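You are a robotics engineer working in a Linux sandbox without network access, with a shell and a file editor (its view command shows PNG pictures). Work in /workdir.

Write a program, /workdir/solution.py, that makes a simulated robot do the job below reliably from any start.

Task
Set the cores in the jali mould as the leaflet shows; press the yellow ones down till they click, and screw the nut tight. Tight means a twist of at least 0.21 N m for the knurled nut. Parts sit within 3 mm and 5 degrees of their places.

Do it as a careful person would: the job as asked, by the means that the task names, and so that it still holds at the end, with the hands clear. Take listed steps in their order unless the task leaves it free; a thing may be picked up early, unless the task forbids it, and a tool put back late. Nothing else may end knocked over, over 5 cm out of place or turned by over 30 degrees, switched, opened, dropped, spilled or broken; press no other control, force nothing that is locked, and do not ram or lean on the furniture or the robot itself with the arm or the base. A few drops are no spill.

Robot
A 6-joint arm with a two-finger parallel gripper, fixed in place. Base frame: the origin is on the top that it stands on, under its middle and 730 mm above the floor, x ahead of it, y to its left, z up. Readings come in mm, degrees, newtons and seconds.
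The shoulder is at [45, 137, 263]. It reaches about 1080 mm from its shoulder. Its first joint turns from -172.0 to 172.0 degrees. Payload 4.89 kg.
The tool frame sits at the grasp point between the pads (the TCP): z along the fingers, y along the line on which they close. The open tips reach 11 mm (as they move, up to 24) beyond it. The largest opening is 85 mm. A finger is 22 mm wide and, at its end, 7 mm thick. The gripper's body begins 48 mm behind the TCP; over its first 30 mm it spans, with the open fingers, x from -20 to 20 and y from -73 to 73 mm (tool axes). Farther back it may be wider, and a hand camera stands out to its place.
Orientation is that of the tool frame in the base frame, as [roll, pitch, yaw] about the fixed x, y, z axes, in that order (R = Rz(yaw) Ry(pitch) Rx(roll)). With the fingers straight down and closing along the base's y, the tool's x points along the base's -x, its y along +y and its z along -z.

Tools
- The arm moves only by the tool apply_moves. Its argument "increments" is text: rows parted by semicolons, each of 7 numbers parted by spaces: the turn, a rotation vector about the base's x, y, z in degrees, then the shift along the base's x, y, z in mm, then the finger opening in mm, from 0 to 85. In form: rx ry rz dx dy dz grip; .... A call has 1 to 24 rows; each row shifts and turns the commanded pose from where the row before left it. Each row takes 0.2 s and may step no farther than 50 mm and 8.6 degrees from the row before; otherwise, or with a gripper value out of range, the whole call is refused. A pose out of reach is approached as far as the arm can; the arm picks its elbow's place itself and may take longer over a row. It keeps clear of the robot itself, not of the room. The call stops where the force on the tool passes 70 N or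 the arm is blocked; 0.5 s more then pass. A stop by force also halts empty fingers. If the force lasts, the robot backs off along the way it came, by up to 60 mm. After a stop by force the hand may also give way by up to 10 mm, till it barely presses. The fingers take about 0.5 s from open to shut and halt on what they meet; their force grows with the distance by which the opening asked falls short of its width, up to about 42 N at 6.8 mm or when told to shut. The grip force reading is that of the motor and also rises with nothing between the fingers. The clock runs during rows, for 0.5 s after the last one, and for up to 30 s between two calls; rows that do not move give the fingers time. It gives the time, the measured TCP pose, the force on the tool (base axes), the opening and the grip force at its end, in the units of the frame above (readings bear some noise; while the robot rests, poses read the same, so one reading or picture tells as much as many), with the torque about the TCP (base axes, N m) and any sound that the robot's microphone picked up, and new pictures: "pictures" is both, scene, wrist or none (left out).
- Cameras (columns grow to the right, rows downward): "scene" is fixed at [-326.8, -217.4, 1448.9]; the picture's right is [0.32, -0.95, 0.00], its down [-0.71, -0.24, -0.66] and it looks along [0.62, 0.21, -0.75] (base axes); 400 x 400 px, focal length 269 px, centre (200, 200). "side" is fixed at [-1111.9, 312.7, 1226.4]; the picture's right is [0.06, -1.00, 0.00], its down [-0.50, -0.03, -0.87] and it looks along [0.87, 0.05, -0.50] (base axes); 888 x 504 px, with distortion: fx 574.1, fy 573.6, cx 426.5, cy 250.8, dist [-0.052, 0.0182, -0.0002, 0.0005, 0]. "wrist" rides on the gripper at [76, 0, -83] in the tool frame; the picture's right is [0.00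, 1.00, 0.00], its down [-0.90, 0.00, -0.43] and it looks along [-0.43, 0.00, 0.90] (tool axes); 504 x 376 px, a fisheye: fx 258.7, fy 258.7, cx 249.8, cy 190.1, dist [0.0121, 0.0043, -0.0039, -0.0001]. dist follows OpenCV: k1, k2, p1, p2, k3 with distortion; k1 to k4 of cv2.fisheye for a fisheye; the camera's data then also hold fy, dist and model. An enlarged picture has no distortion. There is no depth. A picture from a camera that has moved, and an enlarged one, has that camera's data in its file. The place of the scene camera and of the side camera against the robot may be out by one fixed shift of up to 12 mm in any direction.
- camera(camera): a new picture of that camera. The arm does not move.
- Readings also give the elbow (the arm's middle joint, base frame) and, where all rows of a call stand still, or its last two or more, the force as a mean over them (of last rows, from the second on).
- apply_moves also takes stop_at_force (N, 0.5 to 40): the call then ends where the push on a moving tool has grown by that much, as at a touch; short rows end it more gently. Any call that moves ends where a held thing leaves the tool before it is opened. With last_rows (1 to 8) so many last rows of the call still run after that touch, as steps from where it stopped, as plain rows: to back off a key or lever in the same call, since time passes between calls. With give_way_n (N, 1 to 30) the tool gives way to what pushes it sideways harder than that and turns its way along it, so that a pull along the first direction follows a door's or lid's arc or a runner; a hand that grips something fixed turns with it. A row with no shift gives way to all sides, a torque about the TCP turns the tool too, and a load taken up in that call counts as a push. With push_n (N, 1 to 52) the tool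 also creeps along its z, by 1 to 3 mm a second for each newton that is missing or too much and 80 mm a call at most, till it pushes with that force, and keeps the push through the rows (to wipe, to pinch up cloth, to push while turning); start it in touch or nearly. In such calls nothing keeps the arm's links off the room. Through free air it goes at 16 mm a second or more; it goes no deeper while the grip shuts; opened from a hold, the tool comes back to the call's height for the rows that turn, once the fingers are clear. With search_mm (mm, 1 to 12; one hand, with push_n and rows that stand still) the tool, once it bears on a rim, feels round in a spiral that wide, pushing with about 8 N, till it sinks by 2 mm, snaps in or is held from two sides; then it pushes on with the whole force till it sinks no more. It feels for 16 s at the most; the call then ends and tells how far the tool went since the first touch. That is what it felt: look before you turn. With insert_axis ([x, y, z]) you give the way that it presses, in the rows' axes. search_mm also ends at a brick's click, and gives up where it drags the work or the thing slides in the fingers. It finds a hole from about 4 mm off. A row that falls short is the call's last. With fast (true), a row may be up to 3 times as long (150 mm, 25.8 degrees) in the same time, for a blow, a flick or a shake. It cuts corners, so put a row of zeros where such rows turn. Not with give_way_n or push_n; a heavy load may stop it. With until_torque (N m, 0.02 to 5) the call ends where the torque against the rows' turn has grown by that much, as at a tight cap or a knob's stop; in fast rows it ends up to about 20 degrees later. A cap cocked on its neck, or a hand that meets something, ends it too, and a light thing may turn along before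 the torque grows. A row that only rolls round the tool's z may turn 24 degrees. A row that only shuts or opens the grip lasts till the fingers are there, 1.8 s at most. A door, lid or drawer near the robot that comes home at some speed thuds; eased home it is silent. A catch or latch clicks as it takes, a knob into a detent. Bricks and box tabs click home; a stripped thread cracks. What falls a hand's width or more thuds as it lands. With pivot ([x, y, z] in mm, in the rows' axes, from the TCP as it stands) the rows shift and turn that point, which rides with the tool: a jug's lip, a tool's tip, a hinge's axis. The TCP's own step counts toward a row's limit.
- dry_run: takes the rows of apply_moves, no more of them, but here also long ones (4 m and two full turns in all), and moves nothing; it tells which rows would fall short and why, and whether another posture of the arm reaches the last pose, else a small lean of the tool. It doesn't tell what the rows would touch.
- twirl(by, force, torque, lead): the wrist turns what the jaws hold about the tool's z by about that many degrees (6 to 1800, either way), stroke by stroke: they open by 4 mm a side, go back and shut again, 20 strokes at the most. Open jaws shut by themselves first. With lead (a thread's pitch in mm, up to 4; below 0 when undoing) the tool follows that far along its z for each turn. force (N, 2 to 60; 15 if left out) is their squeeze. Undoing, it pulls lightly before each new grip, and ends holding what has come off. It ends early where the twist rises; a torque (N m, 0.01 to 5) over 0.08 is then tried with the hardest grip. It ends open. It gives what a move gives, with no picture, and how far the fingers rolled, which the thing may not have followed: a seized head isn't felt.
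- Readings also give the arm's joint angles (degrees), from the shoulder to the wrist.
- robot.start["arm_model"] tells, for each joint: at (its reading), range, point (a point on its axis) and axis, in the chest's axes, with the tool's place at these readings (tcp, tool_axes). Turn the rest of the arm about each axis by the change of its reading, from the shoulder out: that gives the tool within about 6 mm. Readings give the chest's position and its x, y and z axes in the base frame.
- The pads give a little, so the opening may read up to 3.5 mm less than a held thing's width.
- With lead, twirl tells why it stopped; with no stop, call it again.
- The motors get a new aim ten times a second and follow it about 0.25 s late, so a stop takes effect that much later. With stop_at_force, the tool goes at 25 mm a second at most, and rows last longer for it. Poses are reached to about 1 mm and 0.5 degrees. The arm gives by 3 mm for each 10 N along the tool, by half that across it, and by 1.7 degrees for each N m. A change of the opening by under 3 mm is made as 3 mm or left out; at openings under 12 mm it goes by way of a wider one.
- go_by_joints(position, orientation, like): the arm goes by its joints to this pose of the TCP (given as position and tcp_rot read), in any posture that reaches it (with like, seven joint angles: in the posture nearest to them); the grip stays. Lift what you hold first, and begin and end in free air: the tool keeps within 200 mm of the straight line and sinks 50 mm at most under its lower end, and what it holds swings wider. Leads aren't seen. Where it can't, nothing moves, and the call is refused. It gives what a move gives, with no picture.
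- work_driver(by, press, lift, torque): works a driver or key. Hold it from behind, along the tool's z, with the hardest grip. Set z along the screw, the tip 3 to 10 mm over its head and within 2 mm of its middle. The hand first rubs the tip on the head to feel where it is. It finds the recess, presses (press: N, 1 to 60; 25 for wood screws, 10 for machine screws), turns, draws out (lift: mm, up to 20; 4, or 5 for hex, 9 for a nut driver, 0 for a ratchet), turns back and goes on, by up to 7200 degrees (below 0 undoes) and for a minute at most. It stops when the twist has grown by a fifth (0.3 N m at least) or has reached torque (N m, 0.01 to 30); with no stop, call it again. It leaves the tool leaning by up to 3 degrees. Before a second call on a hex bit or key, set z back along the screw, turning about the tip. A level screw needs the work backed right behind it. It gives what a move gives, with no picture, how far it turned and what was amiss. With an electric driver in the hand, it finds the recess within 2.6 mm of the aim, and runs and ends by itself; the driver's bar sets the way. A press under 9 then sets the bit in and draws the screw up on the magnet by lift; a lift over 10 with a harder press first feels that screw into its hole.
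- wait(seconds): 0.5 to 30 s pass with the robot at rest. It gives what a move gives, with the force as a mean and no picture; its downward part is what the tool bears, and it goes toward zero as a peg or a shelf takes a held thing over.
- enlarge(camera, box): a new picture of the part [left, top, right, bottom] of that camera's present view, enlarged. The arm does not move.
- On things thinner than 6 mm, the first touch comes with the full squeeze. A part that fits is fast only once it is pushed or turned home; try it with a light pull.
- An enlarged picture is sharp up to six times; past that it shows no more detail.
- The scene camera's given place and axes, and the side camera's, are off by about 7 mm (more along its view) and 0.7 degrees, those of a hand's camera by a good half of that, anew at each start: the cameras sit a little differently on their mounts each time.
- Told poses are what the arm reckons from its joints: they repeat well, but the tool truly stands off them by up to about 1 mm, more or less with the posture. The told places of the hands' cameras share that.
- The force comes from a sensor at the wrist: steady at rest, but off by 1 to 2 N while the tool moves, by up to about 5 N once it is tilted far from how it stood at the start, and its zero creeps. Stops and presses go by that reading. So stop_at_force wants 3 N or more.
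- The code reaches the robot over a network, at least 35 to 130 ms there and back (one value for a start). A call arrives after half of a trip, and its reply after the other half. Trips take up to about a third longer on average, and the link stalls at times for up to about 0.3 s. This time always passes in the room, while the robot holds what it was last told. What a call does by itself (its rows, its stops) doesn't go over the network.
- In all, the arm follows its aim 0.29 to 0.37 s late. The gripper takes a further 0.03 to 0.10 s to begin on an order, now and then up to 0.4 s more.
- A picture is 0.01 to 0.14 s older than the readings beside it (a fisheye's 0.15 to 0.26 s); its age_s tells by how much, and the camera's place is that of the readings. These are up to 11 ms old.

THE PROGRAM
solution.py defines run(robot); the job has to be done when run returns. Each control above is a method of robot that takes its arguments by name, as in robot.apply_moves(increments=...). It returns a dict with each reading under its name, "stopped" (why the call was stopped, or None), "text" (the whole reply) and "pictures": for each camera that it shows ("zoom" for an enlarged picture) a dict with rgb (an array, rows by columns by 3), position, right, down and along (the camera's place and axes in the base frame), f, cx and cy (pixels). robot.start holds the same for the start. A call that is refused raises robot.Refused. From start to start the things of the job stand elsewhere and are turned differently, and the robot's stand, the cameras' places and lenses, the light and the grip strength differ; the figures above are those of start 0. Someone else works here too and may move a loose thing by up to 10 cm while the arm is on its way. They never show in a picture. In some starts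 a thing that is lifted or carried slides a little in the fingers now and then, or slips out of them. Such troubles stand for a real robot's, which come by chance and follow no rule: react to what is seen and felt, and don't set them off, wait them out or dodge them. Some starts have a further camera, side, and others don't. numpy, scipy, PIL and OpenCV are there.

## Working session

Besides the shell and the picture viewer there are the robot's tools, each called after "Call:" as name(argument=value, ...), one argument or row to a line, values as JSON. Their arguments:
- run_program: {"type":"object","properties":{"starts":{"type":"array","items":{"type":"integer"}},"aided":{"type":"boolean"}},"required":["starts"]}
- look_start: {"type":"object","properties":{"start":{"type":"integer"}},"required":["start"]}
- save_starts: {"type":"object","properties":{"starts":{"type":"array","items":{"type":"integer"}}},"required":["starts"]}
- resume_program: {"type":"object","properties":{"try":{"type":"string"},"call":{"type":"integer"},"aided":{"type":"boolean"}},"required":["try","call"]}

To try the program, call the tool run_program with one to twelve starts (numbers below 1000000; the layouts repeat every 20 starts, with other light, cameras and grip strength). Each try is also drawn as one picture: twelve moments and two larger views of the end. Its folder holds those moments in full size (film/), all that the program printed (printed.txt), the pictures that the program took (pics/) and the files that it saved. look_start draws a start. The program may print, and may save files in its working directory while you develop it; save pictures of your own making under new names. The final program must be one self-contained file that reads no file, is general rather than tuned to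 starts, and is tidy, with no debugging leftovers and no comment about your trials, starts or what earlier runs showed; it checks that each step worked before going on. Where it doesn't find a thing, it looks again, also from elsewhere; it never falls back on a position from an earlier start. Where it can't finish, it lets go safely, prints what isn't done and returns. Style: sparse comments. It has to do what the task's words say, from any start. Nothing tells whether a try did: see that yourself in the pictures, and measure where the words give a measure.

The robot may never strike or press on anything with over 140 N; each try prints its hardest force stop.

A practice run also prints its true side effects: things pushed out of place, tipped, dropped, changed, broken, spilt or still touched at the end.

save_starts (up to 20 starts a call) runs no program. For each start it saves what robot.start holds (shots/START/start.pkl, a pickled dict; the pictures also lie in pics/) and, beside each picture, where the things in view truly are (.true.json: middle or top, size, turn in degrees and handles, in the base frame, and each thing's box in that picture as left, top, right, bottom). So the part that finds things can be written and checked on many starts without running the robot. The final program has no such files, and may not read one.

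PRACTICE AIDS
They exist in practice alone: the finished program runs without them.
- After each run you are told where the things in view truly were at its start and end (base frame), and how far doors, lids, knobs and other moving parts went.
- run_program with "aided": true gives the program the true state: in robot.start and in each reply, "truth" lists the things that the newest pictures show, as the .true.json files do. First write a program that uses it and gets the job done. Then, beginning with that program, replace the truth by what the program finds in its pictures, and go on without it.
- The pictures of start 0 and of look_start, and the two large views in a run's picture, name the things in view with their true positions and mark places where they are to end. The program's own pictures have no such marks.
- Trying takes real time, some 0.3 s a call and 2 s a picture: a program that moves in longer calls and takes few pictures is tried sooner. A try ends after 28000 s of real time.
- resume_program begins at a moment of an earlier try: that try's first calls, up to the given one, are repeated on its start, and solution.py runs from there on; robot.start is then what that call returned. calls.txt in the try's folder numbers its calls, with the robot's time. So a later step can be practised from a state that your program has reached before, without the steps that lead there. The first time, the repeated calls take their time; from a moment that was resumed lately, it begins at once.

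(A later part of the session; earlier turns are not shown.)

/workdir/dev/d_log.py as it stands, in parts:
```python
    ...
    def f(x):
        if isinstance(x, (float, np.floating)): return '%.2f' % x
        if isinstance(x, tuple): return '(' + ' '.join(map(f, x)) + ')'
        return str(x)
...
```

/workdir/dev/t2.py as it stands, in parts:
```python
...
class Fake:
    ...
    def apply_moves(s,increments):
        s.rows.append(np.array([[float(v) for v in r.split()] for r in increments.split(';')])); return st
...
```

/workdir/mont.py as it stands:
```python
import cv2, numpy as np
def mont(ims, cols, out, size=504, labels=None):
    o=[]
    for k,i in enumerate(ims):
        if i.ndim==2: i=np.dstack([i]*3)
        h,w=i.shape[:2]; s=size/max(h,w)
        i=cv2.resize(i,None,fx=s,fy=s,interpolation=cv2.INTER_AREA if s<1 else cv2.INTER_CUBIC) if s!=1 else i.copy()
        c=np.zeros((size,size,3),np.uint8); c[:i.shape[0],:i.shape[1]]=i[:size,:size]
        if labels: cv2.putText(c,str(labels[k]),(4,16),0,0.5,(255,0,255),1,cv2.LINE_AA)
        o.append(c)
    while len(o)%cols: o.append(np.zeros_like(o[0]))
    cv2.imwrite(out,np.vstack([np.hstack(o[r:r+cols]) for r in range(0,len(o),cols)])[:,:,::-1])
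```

```bash
cd /workdir/runs && head -40 014_start0/notes.txt | cut -c1-260; echo; head -30 014_start12/notes.txt | cut -c1-260; grep -n -i -m3 "heard" 014_start0/calls.txt 011_start1/calls.txt 011_start1/printed.txt; tail -5 014_start0/calls.txt | cut -c1-300; ls 014_start0/pics | head -8
```

```text
  45.9 v14 examined centre core [ 268.   -230.65   20.8 ] ([ 267.76 -230.59   20.8 ] 0.97) 48
  55.1 v14 gripped 46.70 [ 0.39 -0.02  0.46] [ 0.13 -0.5   0.29]
  55.1 v15 shut 0.92 [0.05 0.19 0.  ] [ 0.    0.   -3.49]
  61.0 v16 grip centre core 0.98 [-0.19  0.    0.28] [-0.04 -0.07 -0.  ]
  68.2 v17 stood 0.21 [-0.37 -0.72  1.05]
  73.6 v19 examined centre core [ 599.61 -120.23   20.8 ] ([ 599.42 -120.36   20.8 ] 0.94) 48
  81.0 v19 gripped 46.70 [ 0.18 -0.04  0.18] [ 0.   -0.45 -0.02]
  81.0 v20 shut 0.92 [0.14 0.22 0.  ] [ 0.    0.   -4.42]
  85.7 v21 grip centre core 0.96 [ 0.09 -0.   -0.07] [ 0.04 -0.1  -0.  ]
  98.8 v22 insert True -0.23 [-0.26 -0.22] [-0.08 -0.53 -0.29]
 102.1 v23 seated centre core 0.94 [-0.13  0.03  0.14] 0.04
 104.8 v25 examined knurled nut [ 310.93 -388.59    8.  ] ([ 310.72 -388.8     8.  ] 0.98) 29
 111.5 v25 gripped 30.00 [0.08 0.4  0.32] [-0.12 -0.27 -0.35]
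 111.5 v26 shut 0.82 [-0.06  0.1   0.  ] [0.   0.   0.48]
 116.2 v27 grip knurled nut 0.99 [-0.63 -0.    0.44] [-0.24  0.93 -0.02]
 122.6 v28 insert True 7.47 [-0.31  0.3 ] [ 0.01 -0.44 -0.21]
 187.4 v28 twirl [ 500.9 -340.2   89.6] None 970.00
 250.3 v28 twirl [ 500.  -339.7   86.6] None 900.00
 287.9 v28 twirl [ 499.9 -339.7   86. ] the twist at the wrist rose to the torque asked for 319.00
 295.4 v28 tighten [0.12 0.3  0.46 0.5  0.61] 27.90
 299.7 v29 seated knurled nut 0.99 [-0.66  0.31 -0.46] 0.94
 308.3 v31 examined yellow core [ 771.72 -267.61   12.  ] ([ 771.7  -267.45   12.  ] 0.99) 14
 315.6 v31 gripped 14.10 [0.41 0.24 0.07] [-1.06 -0.55  1.69]
 315.6 v32 shut 0.99 [-0.36  0.11  0.  ] [ 0.   -0.61 -0.  ]
 325.1 v33 grip yellow core 0.99 [ 0.16 -0.   -0.23] [ 0.69 -0.   -0.  ]
 332.4 v34 stood -0.07 [-1.3  -0.24 -0.66]
 339.2 v36 examined yellow core [ 599.61 -118.95   23.2 ] ([ 599.72 -118.73   23.2 ] 0.92) 14
 346.3 v36 gripped 14.10 [-0.06  0.34 -0.48] [-0.56 -0.47 -0.09]
 346.3 v37 shut 0.90 [-0.1  -0.09 -0.  ] [0.   0.   0.36]
 350.8 v38 grip yellow core 0.99 [-0.53 -0.    1.54] [ 0.69 -0.    0.  ]
 359.6 v39 insert True -0.39 [ 0.01 -0.01] [-0.7  -0.59  0.51]
 361.5 v39 press [-3.93  0.62 15.88] -1.20 snap
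 362.9 v39 press [-4.33  1.83 20.57] -1.20 snap
 364.3 v39 press [-6.02  3.74 28.38] -1.20 snap
 366.0 v39 TROUBLE the yellow core did not click [ 499.3 -285.6   70.2] 14.10
 369.8 v40 grip yellow core 0.85 [-1.18  0.    0.77] [-0.53  0.   -0.  ]
 378.6 v41 insert True -0.39 [-0.29 -0.01] [-0.99 -0.46  0.99]
 380.5 v41 press [-3.2   1.57 15.64] -0.40 
 381.9 v41 press [-5.12  3.38 21.05] -1.20 snap
 383.4 v41 press [-6.06  3.28 28.34] -1.20 snap

  43.0 v14 examined centre core [ 432.13 -230.62   20.8 ] ([ 431.93 -230.84   20.8 ] 0.88) 48
  51.1 v14 gripped 47.60 [-0.13  0.34 -0.02] [-0.26 -0.01  0.03]
  51.1 v15 shut 0.30 [-0.44 -0.11  0.  ] [0.   0.   6.72]
  57.0 v16 grip centre core 0.93 [ 0.23 -0.   -1.03] [-0.01  0.03 -0.  ]
  70.7 v17 insert True -0.48 [ 0.36 -0.06] [-0.21  0.39  0.09]
  74.3 v18 seated centre core 0.93 [ 0.68 -0.02  0.41] 0.06
  80.1 v20 examined knurled nut [219.92 -63.64   8.  ] ([220.14 -63.54   8.  ] 1.00) 29
  87.8 v20 gripped 0.00 [ 0.48 -0.13  0.4 ] [-0.42 -0.2  -0.18]
  87.8 v20 TROUBLE the fingers did not close on the knurled nut [230.8 -66.4  28.5] 0.00
 131.6 v31 TROUBLE no knurled nut can be taken [549.4 130.9 291. ] 85.00
 167.6 v42 TROUBLE no knurled nut can be taken [549.6 130.7 290.4] 85.00
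 203.4 v53 TROUBLE no knurled nut can be taken [549.4 130.4 290.3] 85.00
 239.3 v64 TROUBLE no knurled nut can be taken [549.7 130.4 290.8] 85.00
 275.4 v75 TROUBLE no knurled nut can be taken [549.3 130.2 290. ] 85.00
 311.3 v86 TROUBLE no knurled nut can be taken [549.4 130.5 290.3] 85.00
 347.3 v97 TROUBLE no knurled nut can be taken [549.5 130.9 290.6] 85.00
 383.2 v108 TROUBLE no knurled nut can be taken [549.5 130.3 290.7] 85.00
011_start1/printed.txt:41:     [ 0.43  0.01 -0.31] {'heard', "joints allow a turn about the tool's z of"}
235 513.0 s apply_moves
236 514.8 s apply_moves
237 516.2 s apply_moves
238 517.7 s apply_moves
239 519.3 s apply_moves
000_scene.json
000_scene.png
000_side.json
000_side.png
000_wrist.json
000_wrist.png
005_zoom.json
005_zoom.png
```

```bash
cd /workdir/runs/014_start12 && ls pics | grep png | sed -n 18,32p | tr '\n' ' '; ls film; sed -n 22,48p calls.txt | tr '\n' ';'; cd /workdir; python - <<'E'
import cv2,glob
from mont import mont
fs=sorted(f for f in glob.glob('runs/014_start12/pics/*.png') if 'zoom' in f or 'wrist' in f)
fs=fs[18:24]
mont([cv2.imread(f)[:,:,::-1] for f in fs],3,'m.png',504,[f[-14:] for f in fs])
E
```

```text
037_zoom.png 038_wrist.png 049_zoom.png 052_wrist.png 053_zoom.png 063_wrist.png 065_wrist.png 069_wrist.png 072_wrist.png 074_wrist.png 077_wrist.png 079_wrist.png 082_wrist.png 084_wrist.png 086_wrist.png 00_0s.png
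01_23s.png
02_57s.png
03_80s.png
04_102s.png
05_122s.png
06_161s.png
07_194s.png
08_230s.png
09_272s.png
10_341s.png
11_383s.png
22 43.3 s enlarge;23 44.9 s apply_moves;24 48.0 s apply_moves;25 49.0 s apply_moves;26 51.1 s apply_moves;27 51.1 s enlarge;28 53.3 s apply_moves;29 57.0 s apply_moves;30 57.1 s enlarge;31 57.2 s camera;32 58.2 s apply_moves;33 59.2 s apply_moves;34 60.2 s apply_moves;35 65.7 s apply_moves;36 69.6 s apply_moves;37 70.7 s apply_moves;38 72.1 s apply_moves;39 74.3 s apply_moves;40 74.3 s enlarge;41 80.1 s apply_moves;42 80.2 s camera;43 80.4 s enlarge;44 82.1 s apply_moves;45 85.4 s apply_moves;46 86.4 s apply_moves;47 87.8 s apply_moves;48 89.1 s apply_moves;
```

View /workdir/m.png

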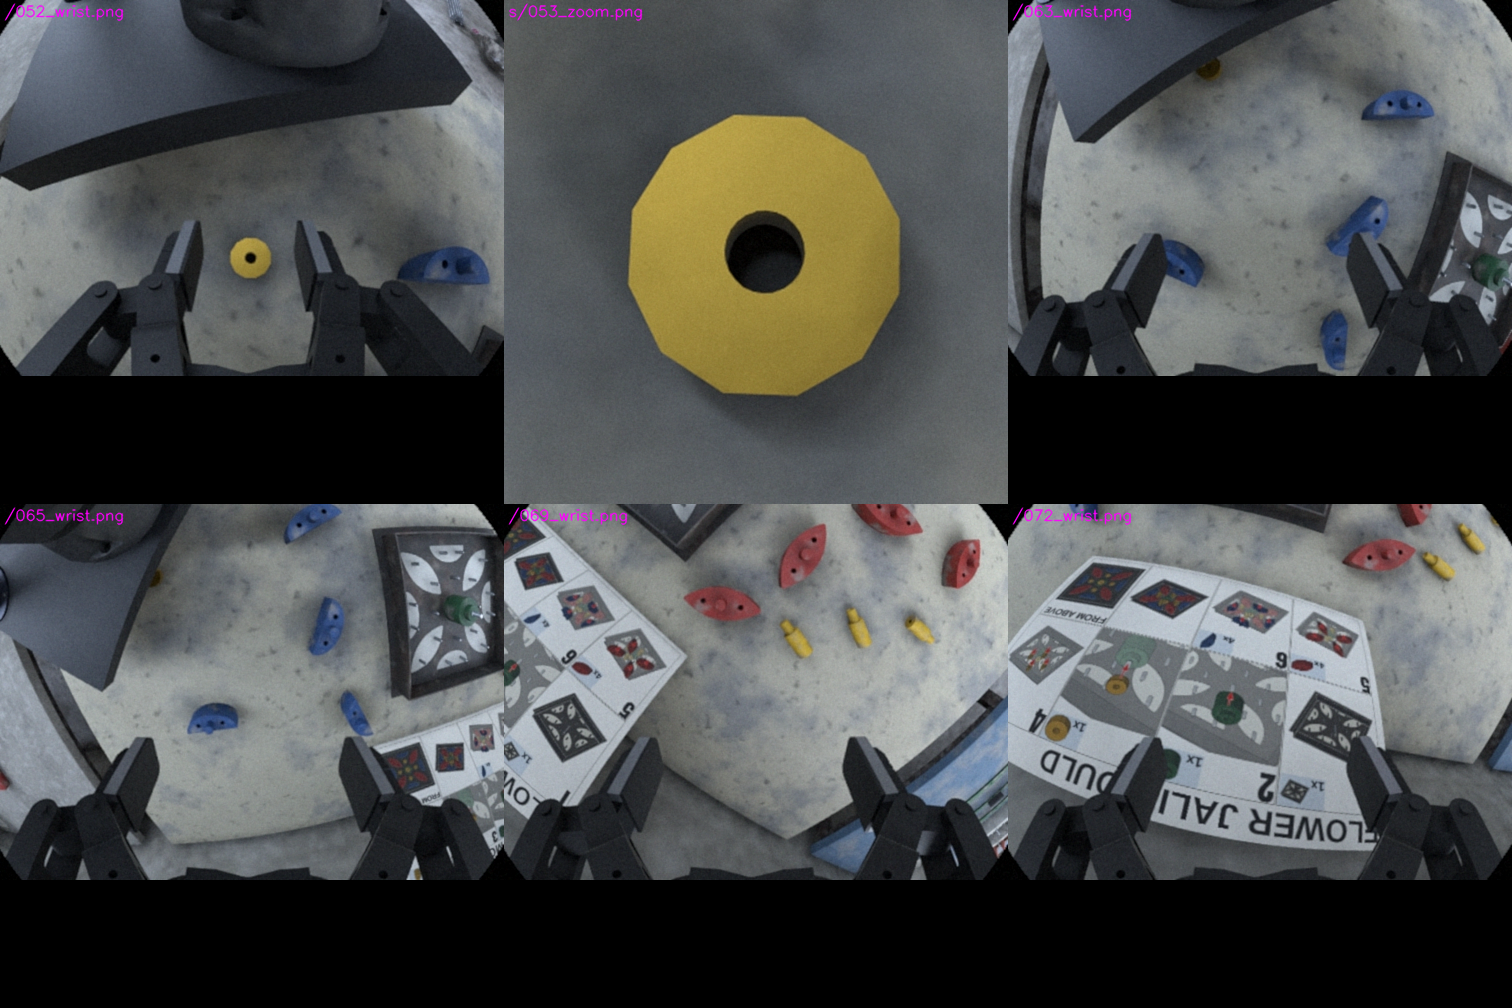

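View /workdir/runs/014_start12/film.png

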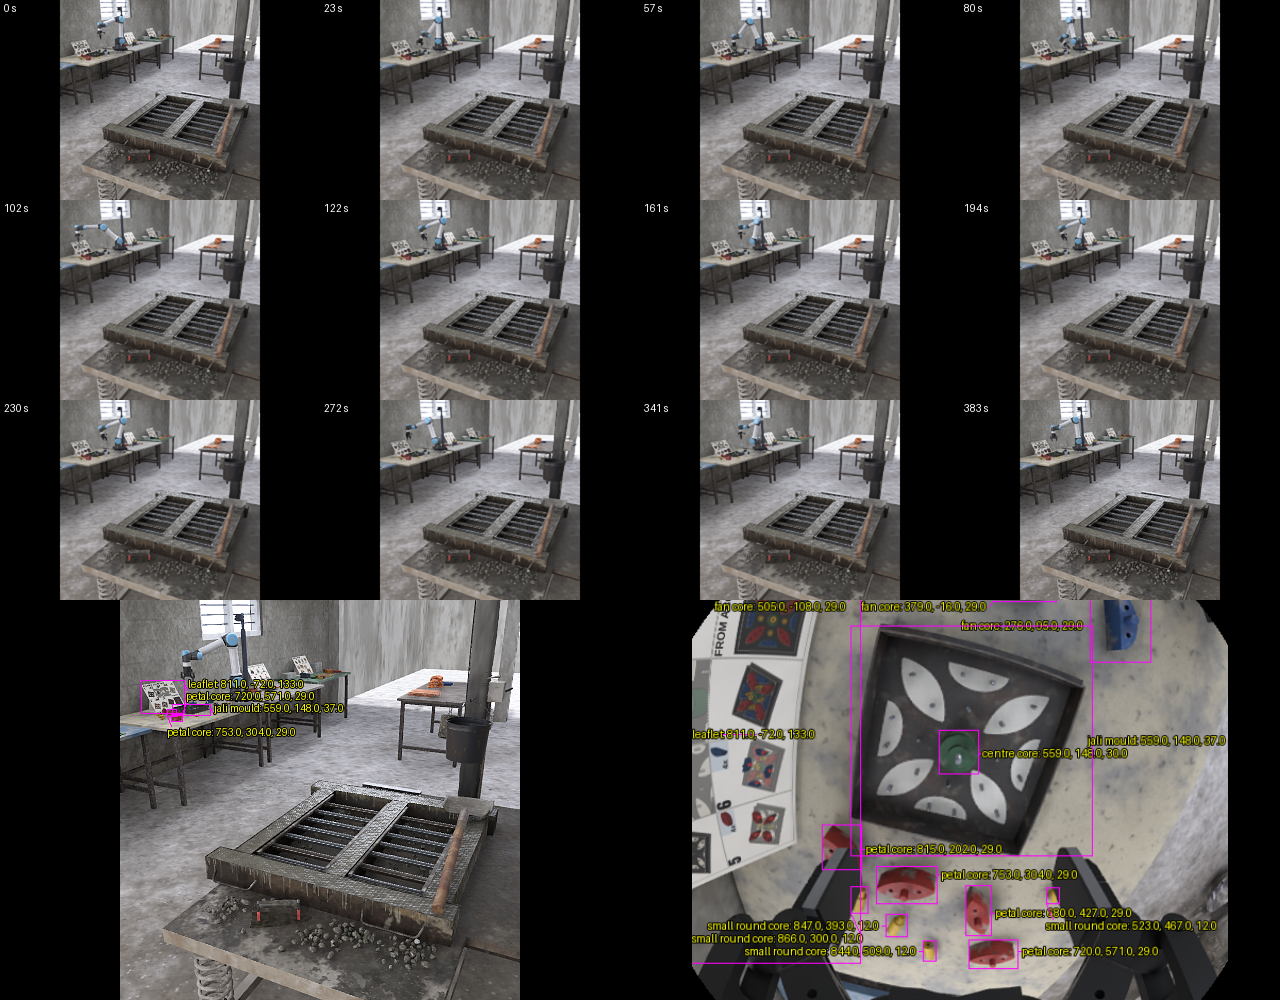

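```bash
cd /workdir && cat > solution.py <<'E'
def run(robot):
    print(robot.start['position'], robot.start['tcp_rot'], robot.start['grip_width'])
    robot.camera(camera='wrist')
    for k in range(3):
        r = robot.apply_moves(increments='0 0 0 0 0 %d 45' % (-10 if k == 0 else 0), pictures='wrist')
        print(r['t'], r['position'], r['wrist_force'])
E
```

```text
(no output)
```

Call:
resume_program(
  try="runs/014_start12",
  call=44,
)

```text
start 12: the program ran to its end; ended at 85 s after 4 calls; force stops 0; side effects: none; picture: runs/015_start12/film.png
truly, at the start (base frame, mm): petal core middle [680.0, 427.0, 29.0], turned -107.0 degrees; petal core middle [753.0, 304.0, 29.0], turned 149.0 degrees; petal core middle [720.0, 571.0, 29.0], turned -26.0 degrees; petal core middle [815.0, 202.0, 29.0], turned 78.0 degrees; fan core middle [276.0, 95.0, 29.0], turned 64.0 degrees; fan core middle [379.0, -16.0, 29.0], turned -76.0 degrees; fan core middle [303.0, -223.0, 29.0], turned 39.0 degrees; fan core middle [505.0, -108.0, 29.0], turned 156.0 degrees; centre core middle [433.0, -230.0, 26.0], turned 92.0 degrees; small round core middle [847.0, 393.0, 12.0], turned -150.0 degrees; small round core middle [523.0, 467.0, 12.0], turned -150.0 degrees; small round core middle [844.0, 509.0, 12.0], turned 61.0 degrees; small round core middle [866.0, 300.0, 12.0], turned -143.0 degrees; knurled nut middle [220.0, -64.0, 8.0], turned 150.0 degrees; jali mould middle [559.0, 148.0, 37.0], turned -135.0 degrees
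truly, at the end (base frame, mm): petal core middle [680.0, 427.0, 29.0], turned -107.0 degrees; petal core middle [753.0, 304.0, 29.0], turned 149.0 degrees; petal core middle [720.0, 571.0, 29.0], turned -26.0 degrees; petal core middle [815.0, 202.0, 29.0], turned 78.0 degrees; fan core middle [276.0, 95.0, 29.0], turned 64.0 degrees; fan core middle [379.0, -16.0, 29.0], turned -76.0 degrees; fan core middle [303.0, -223.0, 29.0], turned 39.0 degrees; fan core middle [505.0, -108.0, 29.0], turned 156.0 degrees; centre core middle [559.0, 148.0, 30.0], turned 157.0 degrees; small round core middle [847.0, 393.0, 12.0], turned -150.0 degrees; small round core middle [866.0, 300.0, 12.0], turned -143.0 degrees; knurled nut middle [130.0, -74.0, 8.0], turned 147.0 degrees; jali mould middle [559.0, 148.0, 37.0], turned -135.0 degrees
[230.3, -66.1, 88.3] [-179.9, -45.1, 165.0] 44.8
83.1 [230.6, -66.2, 78.0] [-0.7, -0.2, -0.3]
84.1 [230.7, -66.2, 78.0] [-0.6, -0.1, -0.1]
85.0 [230.7, -66.2, 78.0] [-0.7, -0.4, -0.2]
```

```bash
cd /workdir && cat > solution.py <<'E'
def run(robot):
    print(robot.start['position'], robot.start['tcp_rot'], robot.start['grip_width'])
    robot.camera(camera='wrist')
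E
```

```text
(no output)
```

Call:
resume_program(
  try="runs/014_start12",
  call=46,
)

```text
start 12: the program ran to its end; ended at 86 s after 1 calls; force stops 0; side effects: none; picture: runs/016_start12/film.png
truly, at the start (base frame, mm): petal core middle [680.0, 427.0, 29.0], turned -107.0 degrees; petal core middle [753.0, 304.0, 29.0], turned 149.0 degrees; petal core middle [720.0, 571.0, 29.0], turned -26.0 degrees; petal core middle [815.0, 202.0, 29.0], turned 78.0 degrees; fan core middle [276.0, 95.0, 29.0], turned 64.0 degrees; fan core middle [379.0, -16.0, 29.0], turned -76.0 degrees; fan core middle [303.0, -223.0, 29.0], turned 39.0 degrees; fan core middle [505.0, -108.0, 29.0], turned 156.0 degrees; centre core middle [433.0, -230.0, 26.0], turned 92.0 degrees; small round core middle [847.0, 393.0, 12.0], turned -150.0 degrees; small round core middle [523.0, 467.0, 12.0], turned -150.0 degrees; small round core middle [844.0, 509.0, 12.0], turned 61.0 degrees; small round core middle [866.0, 300.0, 12.0], turned -143.0 degrees; knurled nut middle [220.0, -64.0, 8.0], turned 150.0 degrees; jali mould middle [559.0, 148.0, 37.0], turned -135.0 degrees
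truly, at the end (base frame, mm): petal core middle [680.0, 427.0, 29.0], turned -107.0 degrees; petal core middle [753.0, 304.0, 29.0], turned 149.0 degrees; petal core middle [720.0, 571.0, 29.0], turned -26.0 degrees; petal core middle [815.0, 202.0, 29.0], turned 78.0 degrees; fan core middle [276.0, 95.0, 29.0], turned 64.0 degrees; fan core middle [379.0, -16.0, 29.0], turned -76.0 degrees; fan core middle [303.0, -223.0, 29.0], turned 39.0 degrees; fan core middle [505.0, -108.0, 29.0], turned 156.0 degrees; centre core middle [559.0, 148.0, 30.0], turned 157.0 degrees; small round core middle [847.0, 393.0, 12.0], turned -150.0 degrees; small round core middle [866.0, 300.0, 12.0], turned -143.0 degrees; knurled nut middle [130.0, -74.0, 8.0], turned 147.0 degrees; jali mould middle [559.0, 148.0, 37.0], turned -135.0 degrees
[230.6, -66.4, 28.5] [-179.9, -45.0, 165.0] 44.8
```

```bash
cd /workdir; ls dev runs; cat dev/build.sh; wc -l dev/p*.py dev/d_log.py; cat dev/p1_geom.py dev/p2_models.py
```

```text
dev:
build.sh
cal.pkl
d_log.py
data.py
dbg.py
e2.py
e3.py
e4.py
e5.py
e6.py
e7.py
expbase.py
lay0.pkl
lay1.pkl
lay10.pkl
lay11.pkl
lay12.pkl
lay13.pkl
lay14.pkl
lay15.pkl
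lay16.pkl
lay17.pkl
lay18.pkl
lay19.pkl
lay2.pkl
lay3.pkl
lay4.pkl
lay5.pkl
lay6.pkl
lay7.pkl
lay8.pkl
lay9.pkl
leaf.pkl
p1_geom.py
p2_models.py
p3_vision.py
p4_arm.py
p5_find.py
p6_scene.py
p7_plan.py
p8_job.py
t1.py
t10.py
t11.py
t12.py
t13.py
t14.py
t15.py
t16.py
t17.py
t18.py
t2.py
t3.py
t4.py
t5.py
t6.py
t7.py
t8.py
t9.py
t_col.py
truth.py

runs:
002_start9
003_start1
004_start1
005_start0
006_start1
007_start12
008_start1
009_start1
010_start1
011_start1
012_start0
012_start1
012_start2
012_start3
012_start4
012_start5
012_start6
012_start7
012_start8
012_start9
013_start10
013_start11
013_start12
013_start13
013_start14
013_start15
013_start16
013_start17
013_start18
013_start19
014_start0
014_start1
014_start12
015_start12
016_start12
cd /workdir/dev; cat p1_geom.py p2_models.py p3_vision.py p4_arm.py p5_find.py p6_scene.py p7_plan.py p8_job.py $1 > ../solution.py; python -m py_compile ../solution.py && wc -l ../solution.py
  173 dev/p1_geom.py
  214 dev/p2_models.py
  189 dev/p3_vision.py
  169 dev/p4_arm.py
  138 dev/p5_find.py
   86 dev/p6_scene.py
  204 dev/p7_plan.py
  364 dev/p8_job.py
   33 dev/d_log.py
 1570 total
"""Sets the cores in the jali mould, guided by the wrist camera. Units: mm, degrees, newtons."""
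import itertools
from contextlib import contextmanager, suppress
from dataclasses import dataclass
from functools import lru_cache

import cv2
import numpy as np
from scipy.optimize import least_squares
from scipy.spatial import ConvexHull
from scipy.spatial.transform import Rotation

EX, EY, EZ = np.eye(3)


# ---------------------------------------------------------------- poses

def pose(R=np.eye(3), p=(0, 0, 0)):
    T = np.eye(4)
    T[:3, :3], T[:3, 3] = R, p
    return T


def turn(vector):
    return cv2.Rodrigues(np.radians(np.array(vector, float)))[0]


def turn_of(R):
    return Rotation.from_matrix(R[:3, :3]).as_rotvec(degrees=True)


def shift(p):
    return pose(p=p)


def raised(T, height):
    return shift(EZ * height) @ T


def flat(x, y, yaw, z=0.0):
    return pose(turn(EZ * yaw), (x, y, z))


def inv(T):
    return pose(T[:3, :3].T, -T[:3, :3].T @ T[:3, 3])


def apply(T, P):
    return np.asarray(P) @ T[:3, :3].T + T[:3, 3]


def dot(a, b):
    return (a * b).sum(-1)


def norm(v):
    return np.linalg.norm(v, axis=-1)


def unit(v):
    v = np.asarray(v, float)
    return v / np.maximum(norm(v), 1e-9)[..., None]


def heading(v):
    return np.degrees(np.arctan2(v[1], v[0]))


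def bearing(angle):
    return np.array([np.cos(np.radians(angle)), np.sin(np.radians(angle)), 0.0])


def angle_between(a, b):
    return np.degrees(np.arccos(np.clip(dot(unit(a), unit(b)), -1, 1)))


def wrap(angle, period=360.0):
    return (angle + period / 2) % period - period / 2


def aligning(a, b):
    """The least turn that takes direction a to direction b."""
    axis = np.cross(a, b)
    if norm(axis) < 1e-9:
        axis = np.cross(a, [0.36, 0.48, 0.8])
    return turn(unit(axis) * angle_between(a, b))


def nudged(T, x, about):
    """T shifted by x[:3] and turned by x[3:] about its own point `about`, in the outer axes."""
    R = turn(x[3:]) @ T[:3, :3]
    return pose(R, apply(T, about) + x[:3] - R @ about)


def blend(A, B, s):
    R = turn(turn_of(B[:3, :3] @ A[:3, :3].T) * s) @ A[:3, :3]
    return pose(R, A[:3, 3] * (1 - s) + B[:3, 3] * s)


def apart(A, B):
    return norm(A[:3, 3] - B[:3, 3]), norm(turn_of(A[:3, :3] @ B[:3, :3].T))


def downward(yaw, lean=0.0, toward=0.0):
    """Tool axes with the camera opposite `yaw` and the fingers leaning toward a heading."""
    return turn(np.cross(-EZ, bearing(toward)) * lean) @ turn(EZ * yaw) @ np.diag([-1.0, 1, -1])


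# ---------------------------------------------------------------- shapes

def ring(radius, count=40):
    a = np.arange(count) * 2 * np.pi / count
    return radius * np.c_[np.cos(a), np.sin(a)]


def along_outline(points, step):
    """Middles, directions and lengths of short pieces of a closed outline."""
    return along_edges(points, np.roll(points, -1, 0), step)[:3]


def along_edges(a, b, step):
    length = norm(b - a)
    count = np.maximum(1, np.round(length / step)).astype(int)
    edge = np.repeat(np.arange(len(a)), count)
    s = np.concatenate([(np.arange(n) + 0.5) / n for n in count])[:, None]
    return a[edge] + (b - a)[edge] * s, unit(b - a)[edge], (length / count)[edge], edge


class Convex:
    def __init__(self, corners):
        self.corners = np.array(corners, float)
        planes = ConvexHull(self.corners).equations
        planes = planes[np.unique(planes.round(4) + 0.0, axis=0, return_index=True)[1]]
        self.normals, self.offsets = planes[:, :3], planes[:, 3]
        self.middle = (self.corners.min(0) + self.corners.max(0)) / 2
        self.radius = norm(self.corners - self.middle).max()
        self.bounds = np.r_[self.normals, unit([d for d in itertools.product((-1, 0, 1), repeat=3) if any(d)])].T
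        self.extents = (self.corners @ self.bounds).max(0)

    def distance(self, P):
        return (P @ self.bounds - self.extents).max(-1)

    def hides(self, P, eye, grown=0.0):
        """Which of the points it covers as seen from the eye."""
        start = P @ self.normals.T + self.offsets - grown
        slope = (eye - P) @ self.normals.T
        slope[np.abs(slope) < 1e-9] = 1e-9
        t = -start / slope
        enter = np.where(slope < 0, t, 0).max(1)
        leave = np.where(slope > 0, t, 1).min(1)
        return (leave - enter) * norm(eye - P) > 0.3


def box(x, y, z):
    return Convex(list(itertools.product(x, y, z)))


class Prism(Convex):
    """An anticlockwise outline stacked at (height, scale) levels, with its edges sampled."""

    def __init__(self, outline, levels):
        rings = np.array([np.c_[outline * s, np.full(len(outline), z)] for z, s in levels])
        super().__init__(rings.reshape(-1, 3))
        ahead = np.roll(rings, -1, 1)
        sides = unit(np.cross((ahead - rings)[:-1], rings[1:] - rings[:-1]))
        cap = np.tile(EZ, (1, len(outline), 1))
        a, b, left, right = (np.concatenate(pair).reshape(-1, 3) for pair in (
            (rings, rings[:-1]), (ahead, rings[1:]),
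            (np.concatenate([-cap, sides]), np.roll(sides, 1, 1)),
            (np.concatenate([sides, cap]), sides)))
        self.points, self.tangents, self.lengths, edge = along_edges(a, b, 2.0)
        self.left, self.right = left[edge], right[edge]
        self.sharp = (self.left * self.right).sum(1) < 0.3


# ---------------------------------------------------------------- the things of the job

FLOOR, PIN_TOP, WALL_TOP, STUD_TOP = 4.0, 24.0, 44.0, 74.0
WALL_IN, WALL_OUT, FLANGE = 125.0, 128.0, 140.0
BODY, KNOB_TOP = 40.0, 58.0
SQUARE = np.array([[1, 1, 0], [-1, 1, 0], [-1, -1, 0], [1, -1, 0]])


def petal_outline():
    x = np.linspace(50, -50, 25)
    y = 21 - 19.75 * (x / 50) ** 2
    return np.r_[np.c_[x, y], np.c_[-x, -y]]


def fan_outline():
    a = np.linspace(0, np.pi, 25)
    return np.c_[40 * np.cos(a), 28 * np.sin(a) - 12]


def knob(radius):
    return Prism(ring(radius, 24), [(BODY, 1), (KNOB_TOP - 1.5, 1), (KNOB_TOP - 0.4, 0.93), (KNOB_TOP, 0.8)])


@dataclass(eq=False)
class Kind:
    """A sort of part. Its frame sits in the middle of its base, z toward the knob."""
    name: str
    tint: tuple
    solids: list
    holes: list
    period: float
    seats: list
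    topples: list

    def __post_init__(self):
        self.corners = np.vstack([s.corners for s in self.solids])
        self.rests = [pose(R, -EZ * (self.corners @ R[2]).min()) for R in (turn(EX * a) for a in [0, *self.topples])]
        self.height = self.corners[:, 2].max()
        self.middle = np.array([0, 0, 0.4 * self.height if self.height > BODY else self.height / 2])
        self.radius = norm(self.corners - self.middle).max()
        grid = np.mgrid[-48:49:6, -18:19:6, 3:58:5].reshape(3, -1).T
        self.inner = grid[np.min([s.distance(grid) for s in self.solids], 0) < -0.9]
        self.skin = np.vstack([s.points[::3] for s in self.solids])

    def resting_poses(self):
        return [flat(0, 0, yaw) @ rest for rest in self.rests
                for yaw in np.arange(0, (self.period or 1) if abs(rest[2, 2]) > 0.9 else 360, 10)]

    def edges(self, eye):
        """Edge points seen from the eye: place, direction, outward side, length, sort."""
        out = []
        for s in self.solids:
            ray = unit(eye - s.points)
            left, right = (ray * s.left).sum(1), (ray * s.right).sum(1)
            rim = left * right < 0
            keep = rim | (s.sharp & (left > 0.1) & (right > 0.1))
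            for other in self.solids:
                if other is not s:
                    keep[keep] = ~other.hides(s.points[keep], eye, -0.05)
                    rim[keep] &= ~other.hides(s.points[keep], s.points[keep] - 300 * ray[keep])
                    rim[keep] &= other.distance(s.points[keep]) > 0.1
            out.append((s.points[keep], s.tangents[keep], (s.left + s.right)[keep], s.lengths[keep],
                        np.where(rim[keep], OUTLINE, CREASE)))
        for x, z, radius, facing in self.holes:
            if facing * unit(eye - [x, 0, z])[2] > 0.25:
                P, tangents, lengths = along_outline(np.c_[ring(radius, 20) + [x, 0], np.full(20, z)], 2.0)
                keep = ~np.any([s.hides(P, eye, -0.05) for s in self.solids], 0)
                out.append((P[keep], tangents[keep], (P - [x, 0, z])[keep], 1.5 * lengths[keep],
                            np.full(keep.sum(), DARK_INSIDE)))
        return [np.concatenate(column) for column in zip(*out)]


OUTLINE, CREASE, DARK_INSIDE, LIGHT_INSIDE = range(4)


def seats_around(radius, first, turned):
    return [flat(0, 0, first + 90 * k) @ flat(radius, 0, turned, FLOOR) for k in range(4)]


def through(xs, top, radius):
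    return [(x, z, radius, facing) for x in xs for z, facing in ((0.0, -1), (top, 1))]


UPRIGHT = [(0, 1), (BODY, 1)]
CENTRE = Kind('centre core', (-0.32, -0.13),
              [Prism(ring(24), UPRIGHT), Prism(ring(13), [(BODY, 1), (52, 1)])],
              through([0], 52, 4.6), 0, [flat(0, 0, 0, FLOOR)], [90, 180])
NUT = Kind('knurled nut', (0.20, -0.72), [Prism(ring(15, 12), [(4, 1), (16, 1)]), Prism(ring(9, 24), [(0, 1), (4, 1)])],
           through([0], 16, 4.3), 30, [flat(0, 0, 0, FLOOR + 52)], [90, 180])
ROUND = Kind('yellow core', (0.13, -0.58), [Prism(ring(12, 32), UPRIGHT), knob(7)],
             [(0, 0.0, 3.5, -1)], 0, seats_around(53, 0, 0), [90])
PETAL = Kind('petal core', (0.66, 0.05), [Prism(petal_outline(), UPRIGHT), knob(7)],
             through([-24, 24], BODY, 3.6), 180, seats_around(90, 45, 0), [90])
FAN = Kind('fan core', (-0.30, 0.43), [Prism(fan_outline(), UPRIGHT), knob(7)],
           through([-19.2, 19.2], BODY, 3.6), 360, seats_around(95, 0, 90), [90, -90])
LEAFLET_ORDER = (CENTRE, NUT, ROUND, PETAL, FAN)


@dataclass(eq=False)
class Part:
    kind: Kind
    pose: np.ndarray
    quality: float = 0.0
    blur: float = np.inf

    @property
    def middle(self):
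        return apply(self.pose, self.kind.middle)

    @property
    def corners(self):
        return apply(self.pose, self.kind.corners)

    def overlaps(self, other):
        P = apply(inv(other.pose) @ self.pose, self.kind.inner)
        return min(s.distance(P).min() for s in other.kind.solids) < -2.5

    @property
    def solids(self):
        return [(self.pose, s) for s in self.kind.solids]


class MouldShape:
    """The mould's frame lies on the table under the stud."""
    middle = np.zeros(3)
    tint = None

    def __init__(self):
        wall = box((WALL_IN, WALL_OUT), (-WALL_OUT, WALL_OUT), (0, WALL_TOP)).corners
        self.walls = [Convex(apply(flat(0, 0, 90 * k), wall)) for k in range(4)]
        self.plate = box((-FLANGE, FLANGE), (-FLANGE, FLANGE), (0, FLOOR))
        self.stud = Prism(ring(4, 8), [(0, 1), (STUD_TOP, 1)])
        self.pins = [Prism(ring(3, 6) + apply(seat, [x, 0, 0])[:2], [(0, 1), (PIN_TOP, 1)])
                     for kind in (ROUND, PETAL, FAN) for seat in kind.seats for x in {h[0] for h in kind.holes}]
        self.marks = {(kind, k): apply(kind.seats[k], np.c_[outline, np.full(len(outline), 0.3)])
                      for kind, outline in ((PETAL, petal_outline()), (FAN, fan_outline())) for k in range(4)}
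        self.mark_edges = [np.concatenate(c) for c in zip(*(along_outline(m, 4.0) for m in self.marks.values()))]
        self.rim_edges = along_outline(SQUARE * WALL_OUT + EZ * WALL_TOP, 6.0)

    def edges(self, eye):
        P, tangents, lengths = self.mark_edges
        keep = ~np.any([s.hides(P, eye, 0.5) for s in self.walls + [self.stud]], 0)
        out = [(P[keep], tangents[keep], np.cross(tangents, EZ)[keep], lengths[keep],
                np.full(keep.sum(), LIGHT_INSIDE))]
        P, tangents, lengths = self.rim_edges
        outward = np.cross(tangents, EZ)
        keep = (unit(P - eye) * outward).sum(1) > 0.3
        out.append((P[keep], tangents[keep], outward[keep], 0.3 * lengths[keep], np.full(keep.sum(), DARK_INSIDE)))
        return [np.concatenate(column) for column in zip(*out)]


class LeafletShape:
    """The leaflet's frame lies under the middle of its front edge, y toward its back."""
    middle = np.array([0, 74, 130.0])
    tint = None

    def __init__(self):
        sheet = np.array([[-210, 0, 5], [210, 0, 5], [210, 148.5, 262], [-210, 148.5, 262]])
        self.stand = Convex([*sheet, *itertools.product((-210, 210), (0, 194), (0,))])
        self.room_wall = box((-1500, 1500), (200, 400), (0, 1500))
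        self.outline = along_outline(sheet, 6.0)

    def edges(self, eye):
        P, tangents, lengths = self.outline
        return P, tangents, P - self.middle, lengths, np.full(len(P), LIGHT_INSIDE)


MOULD, LEAFLET = MouldShape(), LeafletShape()
ROBOT_STAND = [box((-150, 153), (-217, 150), (0, 102)), box((-140, -50), (-210, -120), (0, 1500)),
               Prism(ring(62, 16) + [60, 0], [(0, 1), (340, 1)])]


# ---------------------------------------------------------------- the hand

def tip_reach(width):
    """How far the fingertips reach beyond the TCP at an opening."""
    return 24.5 - 57.15 * (1 - np.sqrt(1 - (width / 114.3 - 0.096) ** 2))


def finger_joints(width):
    """(y, z) of a finger's inner and outer knuckle and of the roots of their links."""
    half, tip = width / 2, tip_reach(width)
    s = width / 85
    return np.array([[half + 7.5, tip - 45], [half + 24.5, tip - 51], [13, -79], [54 + 8 * s ** 0.6, -64 - 24 * s]])


def hand_solids(width):
    """What hides things from the wrist camera, in the tool frame."""
    half, tip = width / 2, tip_reach(width)
    inner, outer, inner_root, outer_root = finger_joints(width)
    square = np.array(list(itertools.product((-6.5, 6.5), repeat=2)))
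    out = [box((-20, 20), (-24, 24), (-90, -49))]
    for side in (1, -1):
        out.append(box((-11, 11), (side * half, side * (half + 7)), (tip - 38, tip)))
        out.append(box((-7.5, 7.5), (side * (half + 7), side * (half + 13.5)), (tip - 40, tip - 6)))
        for a, b, wide in ((inner, outer, 14), (inner, inner_root, 19), (outer, outer_root, 13)):
            out.append(Convex([(x, side * y, z) for x in (-wide, wide) for y, z in np.r_[a + square, b + square]]))
    return out


@lru_cache(None)
def hand_spheres(opening):
    """Balls (x, y, z, radius) that enclose the hand; the larger ones include a margin."""
    half, tip = opening / 2, tip_reach(opening)
    inner, outer, inner_root, outer_root = finger_joints(opening)
    finger = [(x, half + 3.5, tip - z, 3.5) for x in (-7.5, 0, 7.5) for z in (3.5, 9, 16, 24, 33)]
    finger += [(x, half + 7, tip - z, 7) for x in (-3, 3) for z in (13, 23, 33)]
    finger += [(x, *(a + (b - a) * s), 11) for x in (-10, 10) for s in np.linspace(0, 1, 4)
               for a, b in ((inner, inner_root), (outer, outer_root))]
    finger += [(0, 6, -70, 24), (0, 24, -88, 28), (-38, 10, -102, 27)]
    body = [(0, 0, -125, 44), (0, 0, -160, 44), (50, 0, -115, 24), (81, 0, -100, 30)]
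    return np.r_[finger, np.array(finger) * [1, -1, 1, 1], body]
```

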